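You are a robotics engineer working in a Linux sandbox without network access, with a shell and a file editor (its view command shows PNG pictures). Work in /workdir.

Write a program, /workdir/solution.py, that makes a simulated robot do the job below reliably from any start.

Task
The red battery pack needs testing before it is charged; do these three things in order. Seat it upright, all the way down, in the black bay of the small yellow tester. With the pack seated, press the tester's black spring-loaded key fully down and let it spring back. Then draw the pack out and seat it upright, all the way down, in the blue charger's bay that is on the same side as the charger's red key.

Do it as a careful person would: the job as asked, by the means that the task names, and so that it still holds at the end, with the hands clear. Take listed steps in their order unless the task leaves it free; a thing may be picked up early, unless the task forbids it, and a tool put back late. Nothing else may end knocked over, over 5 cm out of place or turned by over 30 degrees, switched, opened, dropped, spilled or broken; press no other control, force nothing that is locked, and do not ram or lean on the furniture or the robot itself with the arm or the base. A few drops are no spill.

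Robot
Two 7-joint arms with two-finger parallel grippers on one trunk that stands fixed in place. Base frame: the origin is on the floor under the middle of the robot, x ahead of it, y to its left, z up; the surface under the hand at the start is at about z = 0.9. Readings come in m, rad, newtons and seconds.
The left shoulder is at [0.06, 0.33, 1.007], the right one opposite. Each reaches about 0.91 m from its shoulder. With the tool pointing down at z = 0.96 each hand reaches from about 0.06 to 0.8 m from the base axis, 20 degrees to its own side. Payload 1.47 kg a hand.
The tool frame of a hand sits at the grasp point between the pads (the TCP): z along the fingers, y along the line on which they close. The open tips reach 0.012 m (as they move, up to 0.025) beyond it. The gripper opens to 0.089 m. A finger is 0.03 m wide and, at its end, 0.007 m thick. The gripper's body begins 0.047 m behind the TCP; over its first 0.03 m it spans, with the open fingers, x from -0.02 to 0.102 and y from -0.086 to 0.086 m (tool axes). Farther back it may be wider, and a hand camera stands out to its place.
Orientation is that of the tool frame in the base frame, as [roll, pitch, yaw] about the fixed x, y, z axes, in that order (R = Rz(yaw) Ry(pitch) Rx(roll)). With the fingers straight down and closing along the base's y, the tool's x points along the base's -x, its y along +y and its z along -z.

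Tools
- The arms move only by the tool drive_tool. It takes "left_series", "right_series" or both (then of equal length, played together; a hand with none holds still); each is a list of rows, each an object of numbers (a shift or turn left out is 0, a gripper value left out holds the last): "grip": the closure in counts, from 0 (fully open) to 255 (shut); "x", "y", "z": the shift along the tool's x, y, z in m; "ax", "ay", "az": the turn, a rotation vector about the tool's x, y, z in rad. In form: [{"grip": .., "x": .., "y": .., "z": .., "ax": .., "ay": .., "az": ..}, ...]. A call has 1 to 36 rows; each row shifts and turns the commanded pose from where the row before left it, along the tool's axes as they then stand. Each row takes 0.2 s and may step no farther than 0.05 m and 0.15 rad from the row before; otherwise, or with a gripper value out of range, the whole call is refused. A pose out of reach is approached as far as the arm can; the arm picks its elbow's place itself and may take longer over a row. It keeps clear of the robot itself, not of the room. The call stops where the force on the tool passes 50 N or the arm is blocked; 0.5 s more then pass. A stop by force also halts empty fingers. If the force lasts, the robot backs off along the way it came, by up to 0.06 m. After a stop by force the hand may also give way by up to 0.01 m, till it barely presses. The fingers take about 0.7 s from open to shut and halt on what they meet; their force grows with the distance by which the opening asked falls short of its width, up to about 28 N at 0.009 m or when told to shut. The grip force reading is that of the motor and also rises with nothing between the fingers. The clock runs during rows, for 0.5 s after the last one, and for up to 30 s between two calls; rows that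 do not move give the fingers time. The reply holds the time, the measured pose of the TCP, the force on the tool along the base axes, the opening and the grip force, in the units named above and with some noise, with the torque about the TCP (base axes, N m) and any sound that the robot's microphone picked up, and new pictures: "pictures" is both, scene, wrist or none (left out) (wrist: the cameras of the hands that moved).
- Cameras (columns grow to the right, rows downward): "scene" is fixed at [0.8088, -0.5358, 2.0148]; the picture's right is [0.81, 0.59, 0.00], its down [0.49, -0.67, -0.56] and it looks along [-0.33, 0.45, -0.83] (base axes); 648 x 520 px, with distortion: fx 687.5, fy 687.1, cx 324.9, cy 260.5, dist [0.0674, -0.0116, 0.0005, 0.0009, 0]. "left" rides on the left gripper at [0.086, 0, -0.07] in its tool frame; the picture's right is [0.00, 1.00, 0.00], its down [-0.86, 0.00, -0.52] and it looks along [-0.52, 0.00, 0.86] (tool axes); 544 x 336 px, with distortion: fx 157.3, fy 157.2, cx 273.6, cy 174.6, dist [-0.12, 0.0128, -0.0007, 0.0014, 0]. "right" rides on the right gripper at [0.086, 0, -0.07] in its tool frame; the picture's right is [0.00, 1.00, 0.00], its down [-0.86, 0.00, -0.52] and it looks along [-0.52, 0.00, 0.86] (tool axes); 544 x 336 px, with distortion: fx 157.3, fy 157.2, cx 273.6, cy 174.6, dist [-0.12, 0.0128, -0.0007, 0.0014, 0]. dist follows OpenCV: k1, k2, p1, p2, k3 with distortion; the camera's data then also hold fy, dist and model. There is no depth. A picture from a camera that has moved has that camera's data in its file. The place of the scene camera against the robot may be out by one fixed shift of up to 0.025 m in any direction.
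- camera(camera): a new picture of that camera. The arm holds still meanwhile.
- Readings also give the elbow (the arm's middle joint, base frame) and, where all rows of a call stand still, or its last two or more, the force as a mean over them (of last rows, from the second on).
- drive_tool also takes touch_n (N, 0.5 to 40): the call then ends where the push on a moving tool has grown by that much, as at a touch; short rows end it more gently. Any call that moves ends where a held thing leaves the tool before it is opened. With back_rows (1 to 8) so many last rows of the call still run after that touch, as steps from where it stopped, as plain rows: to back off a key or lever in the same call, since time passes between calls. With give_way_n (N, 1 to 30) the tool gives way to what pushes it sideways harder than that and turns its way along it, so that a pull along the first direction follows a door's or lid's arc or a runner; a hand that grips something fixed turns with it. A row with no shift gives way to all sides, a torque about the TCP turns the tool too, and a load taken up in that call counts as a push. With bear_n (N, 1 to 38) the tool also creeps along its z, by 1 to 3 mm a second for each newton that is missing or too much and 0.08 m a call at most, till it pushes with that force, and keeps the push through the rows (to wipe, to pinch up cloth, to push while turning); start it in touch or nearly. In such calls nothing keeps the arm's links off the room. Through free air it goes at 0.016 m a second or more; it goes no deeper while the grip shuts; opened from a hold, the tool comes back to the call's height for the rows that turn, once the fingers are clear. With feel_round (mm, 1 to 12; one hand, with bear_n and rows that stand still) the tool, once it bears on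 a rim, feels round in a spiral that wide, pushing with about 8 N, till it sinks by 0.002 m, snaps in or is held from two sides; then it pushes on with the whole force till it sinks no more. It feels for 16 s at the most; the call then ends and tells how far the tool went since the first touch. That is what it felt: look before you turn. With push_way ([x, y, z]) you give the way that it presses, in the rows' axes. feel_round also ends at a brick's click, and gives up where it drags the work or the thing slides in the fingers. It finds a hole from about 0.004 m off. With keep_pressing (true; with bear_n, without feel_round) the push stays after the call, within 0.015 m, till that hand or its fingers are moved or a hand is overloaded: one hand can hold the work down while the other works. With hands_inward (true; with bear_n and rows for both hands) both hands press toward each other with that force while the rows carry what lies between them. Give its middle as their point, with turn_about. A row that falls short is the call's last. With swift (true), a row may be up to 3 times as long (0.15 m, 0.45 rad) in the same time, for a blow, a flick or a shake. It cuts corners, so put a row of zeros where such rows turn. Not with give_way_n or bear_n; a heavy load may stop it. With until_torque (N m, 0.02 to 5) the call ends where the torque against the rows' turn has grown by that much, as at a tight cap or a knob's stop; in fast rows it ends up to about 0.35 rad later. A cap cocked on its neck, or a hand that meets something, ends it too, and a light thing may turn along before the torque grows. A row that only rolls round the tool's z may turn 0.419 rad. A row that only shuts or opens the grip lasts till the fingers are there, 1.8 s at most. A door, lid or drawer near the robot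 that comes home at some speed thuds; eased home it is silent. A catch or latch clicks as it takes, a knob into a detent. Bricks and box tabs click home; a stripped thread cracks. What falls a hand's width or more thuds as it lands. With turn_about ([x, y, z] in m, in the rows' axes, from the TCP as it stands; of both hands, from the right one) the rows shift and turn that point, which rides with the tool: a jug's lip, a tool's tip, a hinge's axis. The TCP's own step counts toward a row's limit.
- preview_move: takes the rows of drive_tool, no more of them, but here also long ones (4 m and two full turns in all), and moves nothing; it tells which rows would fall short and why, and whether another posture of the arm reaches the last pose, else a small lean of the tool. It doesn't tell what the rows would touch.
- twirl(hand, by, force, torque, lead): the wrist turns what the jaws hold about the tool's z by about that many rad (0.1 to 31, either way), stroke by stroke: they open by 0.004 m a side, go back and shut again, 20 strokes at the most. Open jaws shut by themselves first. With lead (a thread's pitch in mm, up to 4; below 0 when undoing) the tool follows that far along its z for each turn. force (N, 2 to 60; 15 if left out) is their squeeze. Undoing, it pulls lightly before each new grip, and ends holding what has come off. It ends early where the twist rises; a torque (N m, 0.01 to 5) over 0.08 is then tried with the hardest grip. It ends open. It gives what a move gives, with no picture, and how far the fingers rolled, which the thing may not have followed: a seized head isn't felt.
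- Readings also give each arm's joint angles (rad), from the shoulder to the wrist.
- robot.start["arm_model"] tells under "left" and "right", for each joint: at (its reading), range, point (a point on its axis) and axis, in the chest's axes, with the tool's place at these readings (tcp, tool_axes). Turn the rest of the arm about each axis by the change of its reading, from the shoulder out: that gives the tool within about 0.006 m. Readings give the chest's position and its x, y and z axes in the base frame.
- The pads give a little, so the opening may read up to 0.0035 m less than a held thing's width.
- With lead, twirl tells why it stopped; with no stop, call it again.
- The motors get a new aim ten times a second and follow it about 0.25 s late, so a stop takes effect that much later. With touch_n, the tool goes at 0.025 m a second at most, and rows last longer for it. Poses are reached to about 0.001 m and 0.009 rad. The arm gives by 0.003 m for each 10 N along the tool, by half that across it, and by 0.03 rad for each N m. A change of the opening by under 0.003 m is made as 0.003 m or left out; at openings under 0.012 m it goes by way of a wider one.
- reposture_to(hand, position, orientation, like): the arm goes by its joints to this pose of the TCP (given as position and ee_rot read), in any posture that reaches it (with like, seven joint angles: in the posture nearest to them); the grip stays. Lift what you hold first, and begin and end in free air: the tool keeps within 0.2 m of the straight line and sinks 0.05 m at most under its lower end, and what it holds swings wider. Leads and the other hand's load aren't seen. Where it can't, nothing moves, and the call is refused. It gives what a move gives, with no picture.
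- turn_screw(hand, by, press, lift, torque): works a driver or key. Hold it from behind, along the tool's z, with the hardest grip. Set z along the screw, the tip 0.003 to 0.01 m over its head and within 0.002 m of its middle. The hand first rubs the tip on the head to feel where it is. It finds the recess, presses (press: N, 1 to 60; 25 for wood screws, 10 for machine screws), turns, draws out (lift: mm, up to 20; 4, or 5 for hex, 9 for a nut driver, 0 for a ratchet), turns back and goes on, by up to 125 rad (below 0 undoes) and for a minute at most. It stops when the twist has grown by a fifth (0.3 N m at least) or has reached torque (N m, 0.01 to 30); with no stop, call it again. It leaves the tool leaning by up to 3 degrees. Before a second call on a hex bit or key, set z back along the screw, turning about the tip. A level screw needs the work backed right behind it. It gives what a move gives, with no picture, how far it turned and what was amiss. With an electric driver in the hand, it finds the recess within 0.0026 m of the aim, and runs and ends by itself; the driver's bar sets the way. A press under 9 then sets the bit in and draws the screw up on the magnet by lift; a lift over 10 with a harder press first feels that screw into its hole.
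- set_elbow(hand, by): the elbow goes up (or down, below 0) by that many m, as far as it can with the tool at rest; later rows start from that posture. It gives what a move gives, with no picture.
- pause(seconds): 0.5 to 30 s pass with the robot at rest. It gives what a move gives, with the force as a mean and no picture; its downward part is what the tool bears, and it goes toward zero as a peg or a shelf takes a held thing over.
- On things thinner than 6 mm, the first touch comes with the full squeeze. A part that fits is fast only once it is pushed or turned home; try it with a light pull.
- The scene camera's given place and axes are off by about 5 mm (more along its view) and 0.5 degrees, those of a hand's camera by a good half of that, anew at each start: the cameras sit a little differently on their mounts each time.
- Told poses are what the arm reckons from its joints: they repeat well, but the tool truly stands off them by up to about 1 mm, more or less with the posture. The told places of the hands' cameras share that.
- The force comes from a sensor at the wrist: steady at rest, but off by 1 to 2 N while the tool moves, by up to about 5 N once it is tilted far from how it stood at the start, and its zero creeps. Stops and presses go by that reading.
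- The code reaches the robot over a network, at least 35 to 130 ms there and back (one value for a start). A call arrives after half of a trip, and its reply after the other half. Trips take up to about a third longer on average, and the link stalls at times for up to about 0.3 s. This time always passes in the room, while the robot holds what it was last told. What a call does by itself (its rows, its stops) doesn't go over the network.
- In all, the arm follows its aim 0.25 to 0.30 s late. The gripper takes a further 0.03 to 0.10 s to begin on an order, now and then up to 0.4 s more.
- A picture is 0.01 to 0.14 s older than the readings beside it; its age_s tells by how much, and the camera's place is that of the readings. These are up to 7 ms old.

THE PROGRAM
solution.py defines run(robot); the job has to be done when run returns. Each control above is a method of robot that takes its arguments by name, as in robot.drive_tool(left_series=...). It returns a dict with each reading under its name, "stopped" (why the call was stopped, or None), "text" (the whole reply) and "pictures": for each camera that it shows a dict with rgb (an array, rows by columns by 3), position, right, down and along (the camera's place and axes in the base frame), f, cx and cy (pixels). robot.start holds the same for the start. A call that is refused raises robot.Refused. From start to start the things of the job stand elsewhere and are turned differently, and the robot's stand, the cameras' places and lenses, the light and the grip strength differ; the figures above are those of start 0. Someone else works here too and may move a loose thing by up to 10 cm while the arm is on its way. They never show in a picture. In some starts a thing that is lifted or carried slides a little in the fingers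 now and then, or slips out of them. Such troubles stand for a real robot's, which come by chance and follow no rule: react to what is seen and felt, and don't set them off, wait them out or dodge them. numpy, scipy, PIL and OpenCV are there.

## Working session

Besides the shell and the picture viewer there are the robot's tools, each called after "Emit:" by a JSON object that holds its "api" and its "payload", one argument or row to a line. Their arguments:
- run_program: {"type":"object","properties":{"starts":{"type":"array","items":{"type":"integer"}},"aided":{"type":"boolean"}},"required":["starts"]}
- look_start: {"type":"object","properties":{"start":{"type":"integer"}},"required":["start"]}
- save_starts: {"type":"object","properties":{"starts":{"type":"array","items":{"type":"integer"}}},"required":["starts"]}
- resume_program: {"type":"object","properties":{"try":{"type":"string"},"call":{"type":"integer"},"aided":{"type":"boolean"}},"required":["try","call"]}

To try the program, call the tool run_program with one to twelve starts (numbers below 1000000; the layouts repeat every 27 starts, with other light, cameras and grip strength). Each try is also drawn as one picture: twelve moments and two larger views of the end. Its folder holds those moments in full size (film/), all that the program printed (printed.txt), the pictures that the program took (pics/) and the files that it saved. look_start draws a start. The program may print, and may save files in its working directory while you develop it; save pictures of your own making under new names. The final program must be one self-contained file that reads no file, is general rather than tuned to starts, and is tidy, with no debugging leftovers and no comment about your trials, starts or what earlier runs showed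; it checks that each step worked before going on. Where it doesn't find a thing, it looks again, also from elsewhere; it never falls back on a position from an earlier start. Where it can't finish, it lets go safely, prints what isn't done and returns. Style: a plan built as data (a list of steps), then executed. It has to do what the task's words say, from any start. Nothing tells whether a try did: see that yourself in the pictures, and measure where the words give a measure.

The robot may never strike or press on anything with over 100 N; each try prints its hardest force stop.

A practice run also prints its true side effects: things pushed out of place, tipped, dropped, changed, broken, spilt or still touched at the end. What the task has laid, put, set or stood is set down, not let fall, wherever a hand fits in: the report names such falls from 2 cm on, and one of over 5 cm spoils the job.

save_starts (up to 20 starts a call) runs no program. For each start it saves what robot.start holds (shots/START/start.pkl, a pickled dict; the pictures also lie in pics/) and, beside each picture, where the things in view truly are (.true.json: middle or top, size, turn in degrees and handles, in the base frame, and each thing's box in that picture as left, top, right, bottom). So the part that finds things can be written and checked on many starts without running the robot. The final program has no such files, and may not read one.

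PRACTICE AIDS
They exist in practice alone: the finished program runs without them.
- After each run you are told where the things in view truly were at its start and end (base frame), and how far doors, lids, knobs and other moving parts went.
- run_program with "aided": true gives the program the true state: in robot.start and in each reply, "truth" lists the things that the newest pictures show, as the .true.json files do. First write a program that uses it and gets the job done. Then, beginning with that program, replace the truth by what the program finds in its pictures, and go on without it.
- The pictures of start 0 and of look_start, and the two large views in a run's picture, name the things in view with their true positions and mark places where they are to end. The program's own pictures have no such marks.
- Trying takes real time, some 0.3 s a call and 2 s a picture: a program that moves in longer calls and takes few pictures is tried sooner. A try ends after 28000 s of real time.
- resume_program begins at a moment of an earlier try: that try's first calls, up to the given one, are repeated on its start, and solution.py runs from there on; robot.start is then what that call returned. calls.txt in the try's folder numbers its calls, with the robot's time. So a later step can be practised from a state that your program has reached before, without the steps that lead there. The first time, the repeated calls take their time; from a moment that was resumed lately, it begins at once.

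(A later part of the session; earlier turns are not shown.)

Emit:
{"api": "run_program", "payload": {
  "starts": [306,307,308,309,310,311,312,313,314]
}}

```text
start 306: the program ran to its end; ended at 163 s after 116 calls; force stops 0; side effects: none; picture: runs/020_start306/film.png
truly, at the start (base frame, m): battery pack middle [0.419, -0.138, 0.932], turned -89.0 degrees; tester bay top [0.679, 0.112, 0.937], turned -90.0 degrees; test key middle [0.647, 0.078, 0.935], slid to -0.0 (shut 0.0, open 0.002); charger right bay top [0.828, 0.079, 0.947], turned -90.0 degrees; battery pack middle [0.5, -0.12, 0.932], turned -90.0 degrees; knurled shaft cap middle [0.595, -0.085, 0.942], turned -90.0 degrees; brushless motor middle [0.595, -0.085, 0.922], turned -90.0 degrees; insulating tape middle [0.575, 0.1, 0.909], turned -90.0 degrees; knurled shaft cap middle [0.615, -0.025, 0.942], turned -90.0 degrees; brushless motor middle [0.615, -0.025, 0.922], turned -90.0 degrees; battery tester middle [0.665, 0.1, 0.929], turned -90.0 degrees
truly, at the end (base frame, m): battery pack middle [0.827, 0.08, 0.979], turned -90.0 degrees; tester bay top [0.679, 0.112, 0.937], turned -90.0 degrees; test key middle [0.647, 0.078, 0.935], slid to -0.0 (shut 0.0, open 0.002); charger right bay top [0.828, 0.079, 0.947], turned -90.0 degrees; insulating tape middle [0.575, 0.1, 0.909], turned -90.0 degrees; battery tester middle [0.665, 0.1, 0.929], turned -90.0 degrees; knurled shaft cap middle [0.615, -0.025, 0.942], turned -90.0 degrees; soldering iron cord middle [0.646, 0.261, 0.906]; brushless motor middle [0.615, -0.025, 0.922], turned -90.0 degrees; knurled shaft cap middle [0.595, -0.085, 0.942], turned -90.0 degrees; battery pack middle [0.5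, -0.12, 0.932], turned -90.0 degrees; brushless motor middle [0.595, -0.085, 0.922], turned -90.0 degrees; soldering station power key middle [0.788, 0.21, 0.941], slid to -0.0 (shut 0.0, open 0.002); nut middle [0.705, -0.035, 0.907], turned -90.0 degrees; charger power key middle [0.778, 0.071, 0.921], slid to -0.0 (shut 0.0, open 0.002); temperature dial middle [0.779, 0.252, 0.929], turned to 90.0 degrees (shut 0.0, open 270.0)
truly, parts that move: test key slides from 0 (shut) to 2 (open) mm: -0 at the start, -0 to 2 on the way, -0 at the end; soldering station power key slides from 0 (shut) to 2 (open) mm: -0 at the start, -0 to -0 on the way, -0 at the end; charger power key slides from 0 (shut) to 2 (open) mm: -0 at the start, -0 to -0 on the way, -0 at the end; red jumper wire fourth length turns from 0 (shut) to 100 (open) degrees: 0 at the start, 0 to 0 on the way, 0 at the end; temperature dial turns from 0 (shut) to 270 (open) degrees: 90 at the start, 90 to 90 on the way, 90 at the end
Done: the pack is tested and seated in the charger.

start 307: the program ran to its end; ended at 241 s after 164 calls; force stops 0; side effects: none; picture: runs/020_start307/film.png
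truly, at the start (base frame, m): battery pack middle [0.41, 0.025, 0.932], turned 168.0 degrees; tester bay top [0.629, 0.062, 0.937], turned -90.0 degrees; test key middle [0.597, 0.028, 0.935], slid to -0.0 (shut 0.0, open 0.002); charger right bay top [0.778, 0.029, 0.947], turned -90.0 degrees; battery pack middle [0.45, -0.17, 0.932], turned -90.0 degrees; knurled shaft cap middle [0.545, -0.135, 0.942], turned -90.0 degrees; knurled shaft cap middle [0.565, -0.075, 0.942], turned -90.0 degrees; brushless motor middle [0.545, -0.135, 0.922], turned -90.0 degrees; brushless motor middle [0.565, -0.075, 0.922], turned -90.0 degrees; insulating tape middle [0.525, 0.05, 0.909], turned -90.0 degrees; soldering iron cord middle [0.596, 0.211, 0.906]; battery tester middle [0.615, 0.05, 0.929], turned -90.0 degrees; nut middle [0.655, -0.145, 0.907], turned -56.0 degrees; nut middle [0.655, -0.085, 0.907], turned -90.0 degrees; nut middle [0.667, -0.115, 0.907], turned -73.0 degrees; nail brush middle [0.525, 0.42, 0.917], turned -86.0 degrees
truly, at the end (base frame, m): battery pack middle [0.778, 0.029, 0.979], turned -90.0 degrees; tester bay top [0.629, 0.062, 0.937], turned -90.0 degrees; test key middle [0.597, 0.028, 0.935], slid to -0.0 (shut 0.0, open 0.002); charger right bay top [0.778, 0.029, 0.947], turned -90.0 degrees; insulating tape middle [0.525, 0.05, 0.909], turned -90.0 degrees; soldering iron cord middle [0.596, 0.211, 0.906]; battery tester middle [0.615, 0.05, 0.929], turned -90.0 degrees; knurled shaft cap middle [0.565, -0.075, 0.942], turned -90.0 degrees; brushless motor middle [0.565, -0.075, 0.922], turned -90.0 degrees; nail brush middle [0.525, 0.42, 0.917], turned -86.0 degrees; circuit board middle [0.62, 0.365, 0.905], turned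 -96.0 degrees; knurled shaft cap middle [0.545, -0.135, 0.942], turned -90.0 degrees; soldering iron middle [0.756, 0.285, 0.936], turned -90.0 degrees; brushless motor middle [0.545, -0.135, 0.922], turned -90.0 degrees; nut middle [0.655, -0.085, 0.907], turned -90.0 degrees; battery charger middle [0.77, 0.055, 0.934], turned -90.0 degrees
truly, parts that move: test key slides from 0 (shut) to 2 (open) mm: -0 at the start, -0 to 2 on the way, -0 at the end; soldering station power key slides from 0 (shut) to 2 (open) mm: -0 at the start, -0 to -0 on the way, -0 at the end; temperature dial turns from 0 (shut) to 270 (open) degrees: 90 at the start, 90 to 90 on the way, 90 at the end; charger power key slides from 0 (shut) to 2 (open) mm: -0 at the start, -0 to -0 on the way, -0 at the end; third motor phase lead third length turns from 0 (shut) to 100 (open) degrees: -0 at the start, -0 to -0 on the way, -0 at the end
Setback (seat the pack in the tester): stopped in row 6 (left hand): the held thing left the tool; the commanded pose is now the measured one
Done: the pack is tested and seated in the charger.

start 308: the program ran to its end; ended at 144 s after 103 calls; force stops 0; side effects: none; picture: runs/020_start308/film.png
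truly, at the start (base frame, m): battery pack middle [0.414, -0.061, 0.932], turned -137.0 degrees; tester bay top [0.629, 0.062, 0.937], turned -90.0 degrees; test key middle [0.597, 0.028, 0.935], slid to -0.0 (shut 0.0, open 0.002); charger right bay top [0.778, 0.029, 0.947], turned -90.0 degrees; battery pack middle [0.45, -0.17, 0.932], turned -90.0 degrees; insulating tape middle [0.525, 0.05, 0.909], turned -90.0 degrees; knurled shaft cap middle [0.545, -0.135, 0.942], turned -90.0 degrees; knurled shaft cap middle [0.565, -0.075, 0.942], turned -90.0 degrees; soldering iron cord middle [0.596, 0.211, 0.906]; brushless motor middle [0.545, -0.135, 0.922], turned -90.0 degrees; battery tester middle [0.615, 0.05, 0.929], turned -90.0 degrees; brushless motor middle [0.565, -0.075, 0.922], turned -90.0 degrees
truly, at the end (base frame, m): battery pack middle [0.777, 0.029, 0.979], turned -90.0 degrees; tester bay top [0.629, 0.062, 0.937], turned -90.0 degrees; test key middle [0.597, 0.028, 0.935], slid to -0.0 (shut 0.0, open 0.002); charger right bay top [0.778, 0.029, 0.947], turned -90.0 degrees; insulating tape middle [0.525, 0.05, 0.909], turned -90.0 degrees; soldering iron cord middle [0.596, 0.211, 0.906]; battery tester middle [0.615, 0.05, 0.929], turned -90.0 degrees; knurled shaft cap middle [0.565, -0.075, 0.942], turned -90.0 degrees; brushless motor middle [0.565, -0.075, 0.922], turned -90.0 degrees; temperature dial middle [0.729, 0.202, 0.929], turned to 90.0 degrees (shut 0.0, open 270.0); nail brush middle [0.525, 0.42, 0.917], turned -86.0 degrees; circuit board middle [0.62, 0.365, 0.905], turned -96.0 degrees; knurled shaft cap middle [0.545, -0.135, 0.942], turned -90.0 degrees; soldering iron middle [0.756, 0.285, 0.936], turned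 -90.0 degrees; brushless motor middle [0.545, -0.135, 0.922], turned -90.0 degrees; nut middle [0.655, -0.085, 0.907], turned -90.0 degrees
truly, parts that move: test key slides from 0 (shut) to 2 (open) mm: -0 at the start, -0 to 2 on the way, -0 at the end; temperature dial turns from 0 (shut) to 270 (open) degrees: 90 at the start, 90 to 90 on the way, 90 at the end; soldering station power key slides from 0 (shut) to 2 (open) mm: -0 at the start, -0 to -0 on the way, -0 at the end; charger power key slides from 0 (shut) to 2 (open) mm: -0 at the start, -0 to -0 on the way, -0 at the end
Done: the pack is tested and seated in the charger.

start 309: the program ran to its end; ended at 159 s after 113 calls; force stops 0; side effects: none; picture: runs/020_start309/film.png
truly, at the start (base frame, m): battery pack middle [0.368, 0.036, 0.932], turned -180.0 degrees; tester bay top [0.629, 0.062, 0.937], turned -90.0 degrees; test key middle [0.597, 0.028, 0.935], slid to -0.0 (shut 0.0, open 0.002); charger right bay top [0.778, 0.029, 0.947], turned -90.0 degrees; battery pack middle [0.45, -0.17, 0.932], turned -90.0 degrees; insulating tape middle [0.525, 0.05, 0.909], turned -90.0 degrees; knurled shaft cap middle [0.545, -0.135, 0.942], turned -90.0 degrees; brushless motor middle [0.545, -0.135, 0.922], turned -90.0 degrees; soldering iron cord middle [0.596, 0.211, 0.906]; knurled shaft cap middle [0.565, -0.075, 0.942], turned -90.0 degrees; battery tester middle [0.615, 0.05, 0.929], turned -90.0 degrees; brushless motor middle [0.565, -0.075, 0.922], turned -90.0 degrees; nail brush middle [0.525, 0.42, 0.917], turned -86.0 degrees; nut middle [0.655, -0.145, 0.907], turned -56.0 degrees; circuit board middle [0.62, 0.365, 0.905], turned -96.0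 degrees; nut middle [0.655, -0.085, 0.907], turned -90.0 degrees
truly, at the end (base frame, m): battery pack middle [0.779, 0.03, 0.979], turned -90.0 degrees; tester bay top [0.629, 0.062, 0.937], turned -90.0 degrees; test key middle [0.597, 0.028, 0.935], slid to -0.0 (shut 0.0, open 0.002); charger right bay top [0.778, 0.029, 0.947], turned -90.0 degrees; insulating tape middle [0.525, 0.05, 0.909], turned -90.0 degrees; soldering iron cord middle [0.596, 0.211, 0.906]; battery tester middle [0.615, 0.05, 0.929], turned -90.0 degrees; knurled shaft cap middle [0.565, -0.075, 0.942], turned -90.0 degrees; soldering station power key middle [0.738, 0.16, 0.941], slid to -0.0 (shut 0.0, open 0.002); brushless motor middle [0.565, -0.075, 0.922], turned -90.0 degrees; temperature dial middle [0.729, 0.202, 0.929], turned to 90.0 degrees (shut 0.0, open 270.0); nail brush middle [0.525, 0.42, 0.917], turned -86.0 degrees; circuit board middle [0.62, 0.365, 0.905], turned -96.0 degrees; knurled shaft cap middle [0.545, -0.135, 0.942], turned -90.0 degrees; charger power key middle [0.728, 0.021, 0.921], slid to -0.0 (shut 0.0, open 0.002); soldering iron middle [0.756, 0.285, 0.936], turned -90.0 degrees
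truly, parts that move: test key slides from 0 (shut) to 2 (open) mm: -0 at the start, -0 to 2 on the way, -0 at the end; soldering station power key slides from 0 (shut) to 2 (open) mm: -0 at the start, -0 to -0 on the way, -0 at the end; temperature dial turns from 0 (shut) to 270 (open) degrees: 90 at the start, 90 to 90 on the way, 90 at the end; charger power key slides from 0 (shut) to 2 (open) mm: -0 at the start, -0 to -0 on the way, -0 at the end
Done: the pack is tested and seated in the charger.

start 310: the program ran to its end; ended at 149 s after 98 calls; force stops 0; side effects: none; picture: runs/020_start310/film.png
truly, at the start (base frame, m): battery pack middle [0.431, 0.064, 0.932], turned 16.0 degrees; tester bay top [0.629, 0.062, 0.937], turned -90.0 degrees; test key middle [0.597, 0.028, 0.935], slid to -0.0 (shut 0.0, open 0.002); charger right bay top [0.778, 0.029, 0.947], turned -90.0 degrees; battery pack middle [0.45, -0.17, 0.932], turned -90.0 degrees; knurled shaft cap middle [0.545, -0.135, 0.942], turned -90.0 degrees; insulating tape middle [0.525, 0.05, 0.909], turned -90.0 degrees; knurled shaft cap middle [0.565, -0.075, 0.942], turned -90.0 degrees; brushless motor middle [0.545, -0.135, 0.922], turned -90.0 degrees; soldering iron cord middle [0.596, 0.211, 0.906]; brushless motor middle [0.565, -0.075, 0.922], turned -90.0 degrees; nail brush middle [0.525, 0.42, 0.917], turned -86.0 degrees; battery tester middle [0.615, 0.05, 0.929], turned -90.0 degrees; circuit board middle [0.62, 0.365, 0.905], turned -96.0 degrees; nut middle [0.655, -0.085, 0.907], turned -90.0 degrees
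truly, at the end (base frame, m): battery pack middle [0.779, 0.029, 0.979], turned -89.0 degrees; tester bay top [0.629, 0.062, 0.937], turned -90.0 degrees; test key middle [0.597, 0.028, 0.935], slid to -0.0 (shut 0.0, open 0.002); charger right bay top [0.778, 0.029, 0.947], turned -90.0 degrees; insulating tape middle [0.525, 0.05, 0.909], turned -90.0 degrees; soldering iron cord middle [0.596, 0.211, 0.906]; battery tester middle [0.615, 0.05, 0.929], turned -90.0 degrees; knurled shaft cap middle [0.565, -0.075, 0.942], turned -90.0 degrees; soldering station power key middle [0.738, 0.16, 0.941], slid to -0.0 (shut 0.0, open 0.002); brushless motor middle [0.565, -0.075, 0.922], turned -90.0 degrees; temperature dial middle [0.729, 0.202, 0.929], turned to 90.0 degrees (shut 0.0, open 270.0); nail brush middle [0.525, 0.42, 0.917], turned -86.0 degrees; circuit board middle [0.62, 0.365, 0.905], turned -96.0 degrees; knurled shaft cap middle [0.545, -0.135, 0.942], turned -90.0 degrees; charger power key middle [0.728, 0.021, 0.921], slid to -0.0 (shut 0.0, open 0.002); soldering iron middle [0.756, 0.285, 0.936], turned -90.0 degrees
truly, parts that move: test key slides from 0 (shut) to 2 (open) mm: -0 at the start, -0 to 2 on the way, -0 at the end; soldering station power key slides from 0 (shut) to 2 (open) mm: -0 at the start, -0 to -0 on the way, -0 at the end; temperature dial turns from 0 (shut) to 270 (open) degrees: 90 at the start, 90 to 90 on the way, 90 at the end; charger power key slides from 0 (shut) to 2 (open) mm: -0 at the start, -0 to -0 on the way, -0 at the end
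Done: the pack is tested and seated in the charger.

start 311: the program ran to its end; ended at 380 s after 261 calls; force stops 0; side effects: none; picture: runs/020_start311/film.png
truly, at the start (base frame, m): battery pack middle [0.23, -0.132, 0.932], turned -152.0 degrees; tester bay top [0.629, 0.012, 0.937], turned -90.0 degrees; test key middle [0.597, -0.022, 0.935], slid to -0.0 (shut 0.0, open 0.002); charger right bay top [0.778, -0.021, 0.947], turned -90.0 degrees; battery pack middle [0.45, -0.22, 0.932], turned -90.0 degrees; knurled shaft cap middle [0.545, -0.185, 0.942], turned -90.0 degrees; knurled shaft cap middle [0.565, -0.125, 0.942], turned -90.0 degrees; brushless motor middle [0.545, -0.185, 0.922], turned -90.0 degrees; brushless motor middle [0.565, -0.125, 0.922], turned -90.0 degrees; insulating tape middle [0.525, 0.0, 0.909], turned -90.0 degrees
truly, at the end (base frame, m): battery pack middle [0.778, -0.021, 0.979], turned -90.0 degrees; tester bay top [0.629, 0.012, 0.937], turned -90.0 degrees; test key middle [0.597, -0.022, 0.935], slid to -0.0 (shut 0.0, open 0.002); charger right bay top [0.778, -0.021, 0.947], turned -90.0 degrees; knurled shaft cap middle [0.545, -0.185, 0.942], turned -90.0 degrees; knurled shaft cap middle [0.565, -0.125, 0.942], turned -90.0 degrees; battery pack middle [0.45, -0.22, 0.932], turned -90.0 degrees; brushless motor middle [0.545, -0.185, 0.922], turned -90.0 degrees; brushless motor middle [0.565, -0.125, 0.922], turned -90.0 degrees; insulating tape middle [0.525, 0.0, 0.909], turned -90.0 degrees; nut middle [0.655, -0.135, 0.907], turned -90.0 degrees; nut middle [0.655, -0.195, 0.907], turned -56.0 degrees; nut middle [0.667, -0.165, 0.907], turned -73.0 degrees; battery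 tester middle [0.615, 0.0, 0.929], turned -90.0 degrees; nut middle [0.667, -0.225, 0.907], turned -39.0 degrees; hex key middle [0.72, -0.17, 0.905], turned -80.0 degrees
truly, parts that move: test key slides from 0 (shut) to 2 (open) mm: -0 at the start, -0 to 2 on the way, -0 at the end; soldering station power key slides from 0 (shut) to 2 (open) mm: -0 at the start, -0 to -0 on the way, -0 at the end; temperature dial turns from 0 (shut) to 270 (open) degrees: 90 at the start, 90 to 90 on the way, 90 at the end; charger power key slides from 0 (shut) to 2 (open) mm: -0 at the start, -0 to -0 on the way, -0 at the end
Setback (seat the pack in the tester): stopped in row 7 (right hand): the held thing left the tool; the commanded pose is now the measured one
Setback (seat the pack in the tester): stopped in row 5 (right hand): the held thing left the tool; the commanded pose is now the measured one
Setback (seat the pack in the tester): the pack had to be set down anew
Done: the pack is tested and seated in the charger.

start 312: the program ran to its end; ended at 751 s after 523 calls; force stops 0; side effects: none; picture: runs/020_start312/film.png
truly, at the start (base frame, m): battery pack middle [0.348, -0.148, 0.932], turned -115.0 degrees; tester bay top [0.679, 0.062, 0.937], turned -90.0 degrees; test key middle [0.647, 0.028, 0.935], slid to -0.0 (shut 0.0, open 0.002); charger right bay top [0.828, 0.029, 0.947], turned -90.0 degrees; battery pack middle [0.5, -0.17, 0.932], turned -90.0 degrees; knurled shaft cap middle [0.595, -0.135, 0.942], turned -90.0 degrees; brushless motor middle [0.595, -0.135, 0.922], turned -90.0 degrees; knurled shaft cap middle [0.615, -0.075, 0.942], turned -90.0 degrees; brushless motor middle [0.615, -0.075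, 0.922], turned -90.0 degrees; insulating tape middle [0.575, 0.05, 0.909], turned -90.0 degrees
truly, at the end (base frame, m): battery pack middle [0.829, 0.029, 0.979], turned -90.0 degrees; tester bay top [0.679, 0.062, 0.937], turned -90.0 degrees; test key middle [0.647, 0.028, 0.935], slid to -0.0 (shut 0.0, open 0.002); charger right bay top [0.828, 0.029, 0.947], turned -90.0 degrees; insulating tape middle [0.574, 0.05, 0.909], turned -90.0 degrees; soldering iron cord middle [0.646, 0.211, 0.906]; battery tester middle [0.665, 0.05, 0.929], turned -90.0 degrees; knurled shaft cap middle [0.615, -0.075, 0.942], turned -90.0 degrees; brushless motor middle [0.615, -0.075, 0.922], turned -90.0 degrees; nail brush middle [0.575, 0.42, 0.917], turned -86.0 degrees; knurled shaft cap middle [0.595, -0.135, 0.942], turned -90.0 degrees; temperature dial middle [0.779, 0.202, 0.929], turned to 90.0 degrees (shut 0.0, open 270.0); circuit board middle [0.67, 0.365, 0.905], turned -96.0 degrees; brushless motor middle [0.595, -0.135, 0.922], turned -90.0 degrees; battery pack middle [0.5, -0.17, 0.932], turned -90.0 degrees; soldering iron middle [0.806, 0.285, 0.936], turned -90.0 degrees
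truly, parts that move: test key slides from 0 (shut) to 2 (open) mm: -0 at the start, -0 to 2 on the way, -0 at the end; temperature dial turns from 0 (shut) to 270 (open) degrees: 90 at the start, 90 to 90 on the way, 90 at the end; charger power key slides from 0 (shut) to 2 (open) mm: -0 at the start, -0 to -0 on the way, -0 at the end; soldering station power key slides from 0 (shut) to 2 (open) mm: -0 at the start, -0 to -0 on the way, -0 at the end
Setback (seat the pack in the charger, on the side of its red key): stopped in row 4 (left hand): the held thing left the tool; the commanded pose is now the measured one
Setback (seat the pack in the charger, on the side of its red key): stopped in row 22 (left hand): the held thing left the tool; the commanded pose is now the measured one
Setback (seat the pack in the charger, on the side of its red key): stopped in row 17 (left hand): the held thing left the tool; the commanded pose is now the measured one
Setback (seat the pack in the charger, on the side of its red key): stopped in row 4 (left hand): the held thing left the tool; the commanded pose is now the measured one
Setback (seat the pack in the charger, on the side of its red key): the pack had to be set down anew
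Setback (seat the pack in the charger, on the side of its red key): stopped in row 4 (right hand): the held thing left the tool; the commanded pose is now the measured one
Setback (seat the pack in the charger, on the side of its red key): the pack had to be set down anew
Done: the pack is tested and seated in the charger.

start 313: the program ran to its end; ended at 278 s after 205 calls; force stops 0; side effects: none; picture: runs/020_start313/film.png
truly, at the start (base frame, m): battery pack middle [0.317, 0.001, 0.932], turned 136.0 degrees; tester bay top [0.629, 0.112, 0.937], turned -90.0 degrees; test key middle [0.597, 0.078, 0.935], slid to -0.0 (shut 0.0, open 0.002); charger right bay top [0.778, 0.079, 0.947], turned -90.0 degrees; battery pack middle [0.45, -0.12, 0.932], turned -90.0 degrees; knurled shaft cap middle [0.545, -0.085, 0.942], turned -90.0 degrees; brushless motor middle [0.545, -0.085, 0.922], turned -90.0 degrees; insulating tape middle [0.525, 0.1, 0.909], turned -90.0 degrees; knurled shaft cap middle [0.565, -0.025, 0.942], turned -90.0 degrees; brushless motor middle [0.565, -0.025, 0.922], turned -90.0 degrees; battery tester middle [0.615, 0.1, 0.929], turned -90.0 degrees; soldering iron cord middle [0.596, 0.261, 0.906]; nut middle [0.655, -0.095, 0.907], turned -56.0 degrees; nut middle [0.667, -0.125, 0.907], turned -39.0 degrees; nut middle [0.655, -0.035, 0.907], turned -90.0 degrees; nut middle [0.667, -0.065, 0.907], turned -73.0 degrees
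truly, at the end (base frame, m): battery pack middle [0.779, 0.079, 0.979], turned -90.0 degrees; tester bay top [0.629, 0.112, 0.937], turned -90.0 degrees; test key middle [0.597, 0.078, 0.935], slid to -0.0 (shut 0.0, open 0.002); charger right bay top [0.778, 0.079, 0.947], turned -90.0 degrees; insulating tape middle [0.525, 0.1, 0.909], turned -90.0 degrees; battery tester middle [0.615, 0.1, 0.929], turned -90.0 degrees; knurled shaft cap middle [0.565, -0.025, 0.942], turned -90.0 degrees; soldering iron cord middle [0.596, 0.261, 0.906]; brushless motor middle [0.565, -0.025, 0.922], turned -90.0 degrees; knurled shaft cap middle [0.545, -0.085, 0.942], turned -90.0 degrees; brushless motor middle [0.545, -0.085, 0.922], turned -90.0 degrees; battery pack middle [0.45, -0.12, 0.932], turned -90.0 degrees; nut middle [0.655, -0.035, 0.907], turned -90.0 degrees; battery charger middle [0.77, 0.105, 0.934], turned -90.0 degrees; nut middle [0.667, -0.065, 0.907], turned -73.0 degrees; foam wrist rest middle [0.544, -0.446, 0.913]
truly, parts that move: test key slides from 0 (shut) to 2 (open) mm: -0 at the start, -0 to 2 on the way, -0 at the end; soldering station power key slides from 0 (shut) to 2 (open) mm: -0 at the start, -0 to -0 on the way, -0 at the end; temperature dial turns from 0 (shut) to 270 (open) degrees: 90 at the start, 90 to 90 on the way, 90 at the end; charger power key slides from 0 (shut) to 2 (open) mm: -0 at the start, -0 to -0 on the way, -0 at the end; third motor phase lead third length turns from 0 (shut) to 100 (open) degrees: -0 at the start, -0 to -0 on the way, -0 at the end; first motor phase lead third length turns from 0 (shut) to 100 (open) degrees: -0 at the start, -0 to -0 on the way, -0 at the end; second motor phase lead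 third length turns from 0 (shut) to 100 (open) degrees: -0 at the start, -0 to -0 on the way, -0 at the end; red jumper wire fourth length turns from 0 (shut) to 100 (open) degrees: 0 at the start, 0 to 0 on the way, 0 at the end
Setback (seat the pack in the charger, on the side of its red key): the pack slid too far in the fingers and was put back
Done: the pack is tested and seated in the charger.

start 314: the program ran to its end; ended at 167 s after 102 calls; force stops 0; side effects: none; picture: runs/020_start314/film.png
truly, at the start (base frame, m): battery pack middle [0.379, -0.266, 0.932], turned 165.0 degrees; tester bay top [0.579, 0.062, 0.937], turned -90.0 degrees; test key middle [0.547, 0.028, 0.935], slid to -0.0 (shut 0.0, open 0.002); charger right bay top [0.728, 0.029, 0.947], turned -90.0 degrees; battery pack middle [0.4, -0.17, 0.932], turned -90.0 degrees; knurled shaft cap middle [0.495, -0.135, 0.942], turned -90.0 degrees; brushless motor middle [0.495, -0.135, 0.922], turned -90.0 degrees; knurled shaft cap middle [0.515, -0.075, 0.942], turned -90.0 degrees; insulating tape middle [0.475, 0.05, 0.909], turned -90.0 degrees; brushless motor middle [0.515, -0.075, 0.922], turned -90.0 degrees; soldering iron cord middle [0.546, 0.211, 0.906]; battery tester middle [0.565, 0.05, 0.929], turned -90.0 degrees; nut middle [0.605, -0.145, 0.907], turned -56.0 degrees; nut middle [0.617, -0.175, 0.907], turned -39.0 degrees; nut middle [0.605, -0.085, 0.907], turned -90.0 degrees; nut middle [0.617, -0.115, 0.907], turned -73.0 degrees
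truly, at the end (base frame, m): battery pack middle [0.728, 0.029, 0.979], turned -89.0 degrees; tester bay top [0.579, 0.062, 0.937], turned -90.0 degrees; test key middle [0.547, 0.028, 0.935], slid to -0.0 (shut 0.0, open 0.002); charger right bay top [0.728, 0.029, 0.947], turned -90.0 degrees; soldering iron cord middle [0.546, 0.211, 0.906]; insulating tape middle [0.475, 0.05, 0.909], turned -90.0 degrees; battery tester middle [0.565, 0.05, 0.929], turned -90.0 degrees; knurled shaft cap middle [0.515, -0.075, 0.942], turned -90.0 degrees; brushless motor middle [0.515, -0.075, 0.922], turned -90.0 degrees; soldering iron middle [0.706, 0.285, 0.936], turned -90.0 degrees; circuit board middle [0.57, 0.365, 0.905], turned -96.0 degrees; soldering station middle [0.75, 0.18, 0.943], turned -90.0 degrees; battery charger middle [0.72, 0.055, 0.934], turned -90.0 degrees; nail brush middle [0.475, 0.42, 0.917], turned -86.0 degrees; knurled shaft cap middle [0.495, -0.135, 0.942], turned -90.0 degrees; foam wrist rest middle [0.494, -0.496, 0.913]
truly, parts that move: test key slides from 0 (shut) to 2 (open) mm: -0 at the start, -0 to 2 on the way, -0 at the end; temperature dial turns from 0 (shut) to 270 (open) degrees: 90 at the start, 90 to 90 on the way, 90 at the end; red jumper wire fourth length turns from 0 (shut) to 100 (open) degrees: 0 at the start, 0 to 0 on the way, 0 at the end; black jumper wire fourth length turns from 0 (shut) to 100 (open) degrees: 0 at the start, 0 to 0 on the way, 0 at the end; front sensor cable third length turns from 0 (shut) to 100 (open) degrees: -0 at the start, -0 to -0 on the way, -0 at the end; red jumper wire third length turns from 0 (shut) to 100 (open) degrees: -0.1 at the start, -0.1 to -0.1 on the way, -0.1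 at the end; charger power key slides from 0 (shut) to 2 (open) mm: -0 at the start, -0 to -0 on the way, -0 at the end; soldering station power key slides from 0 (shut) to 2 (open) mm: -0 at the start, -0 to -0 on the way, -0 at the end
Done: the pack is tested and seated in the charger.
```

```bash
cd /workdir; cat runs/*/printed.txt | grep "^Setback" | sed 's/stopped in row [0-9]* ([a-z]* hand)/stopped/; s/^Setback ([^)]*): //' | cut -c1-90 | sort | uniq -c | sort -rn; grep -l "no longer" runs/*/printed.txt; for r in runs/020*; do echo $r $(grep -c SHORT $r/notes.txt) $(grep -c LEANT $r/notes.txt) $(grep -c " e 1.0\| e 0\." $r/notes.txt) $(grep -c "False" $r/notes.txt); done
```

```text
     67 stopped: the held thing left the tool; the commanded pose is now the measured one
     57 the hands can't get at the pack
     52 the pack had to be set down anew
     33 the pack has slipped out
     18 stopped: the arm was blocked (upper arm on something outside); the commanded pose is now t
     14 the pack is no longer where it was
     12 the left arm finds no way there
     10 the pack's label can't be read
     10 the charger is not to be seen
      9 the pack had to be stood up anew
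      5 the fingers did not close on the pack
      3 the pack is not to be seen
      3 the pack is not seated in the tester
      2 the tester is no longer where it was
      2 the right arm finds no way there
      2 the pack slid too far in the fingers and was put back
      1 there is no spot within reach for the pack
      1 the fingers met something on the way down to the pack
      1 stopped: the force on the tool passed its limit at 60 N (the readings are from after the s
      1 stopped: the force on the tool passed its limit at 56 N (the readings are from after the s
runs/010_start14/printed.txt
runs/010_start18/printed.txt
runs/014_start103/printed.txt
runs/020_start306 0 0 0 0
runs/020_start307 0 0 0 0
runs/020_start308 0 0 0 0
runs/020_start309 0 0 0 0
runs/020_start310 0 0 0 0
runs/020_start311 0 0 0 0
runs/020_start312 0 0 0 0
runs/020_start313 0 0 0 0
runs/020_start314 0 0 0 0
```

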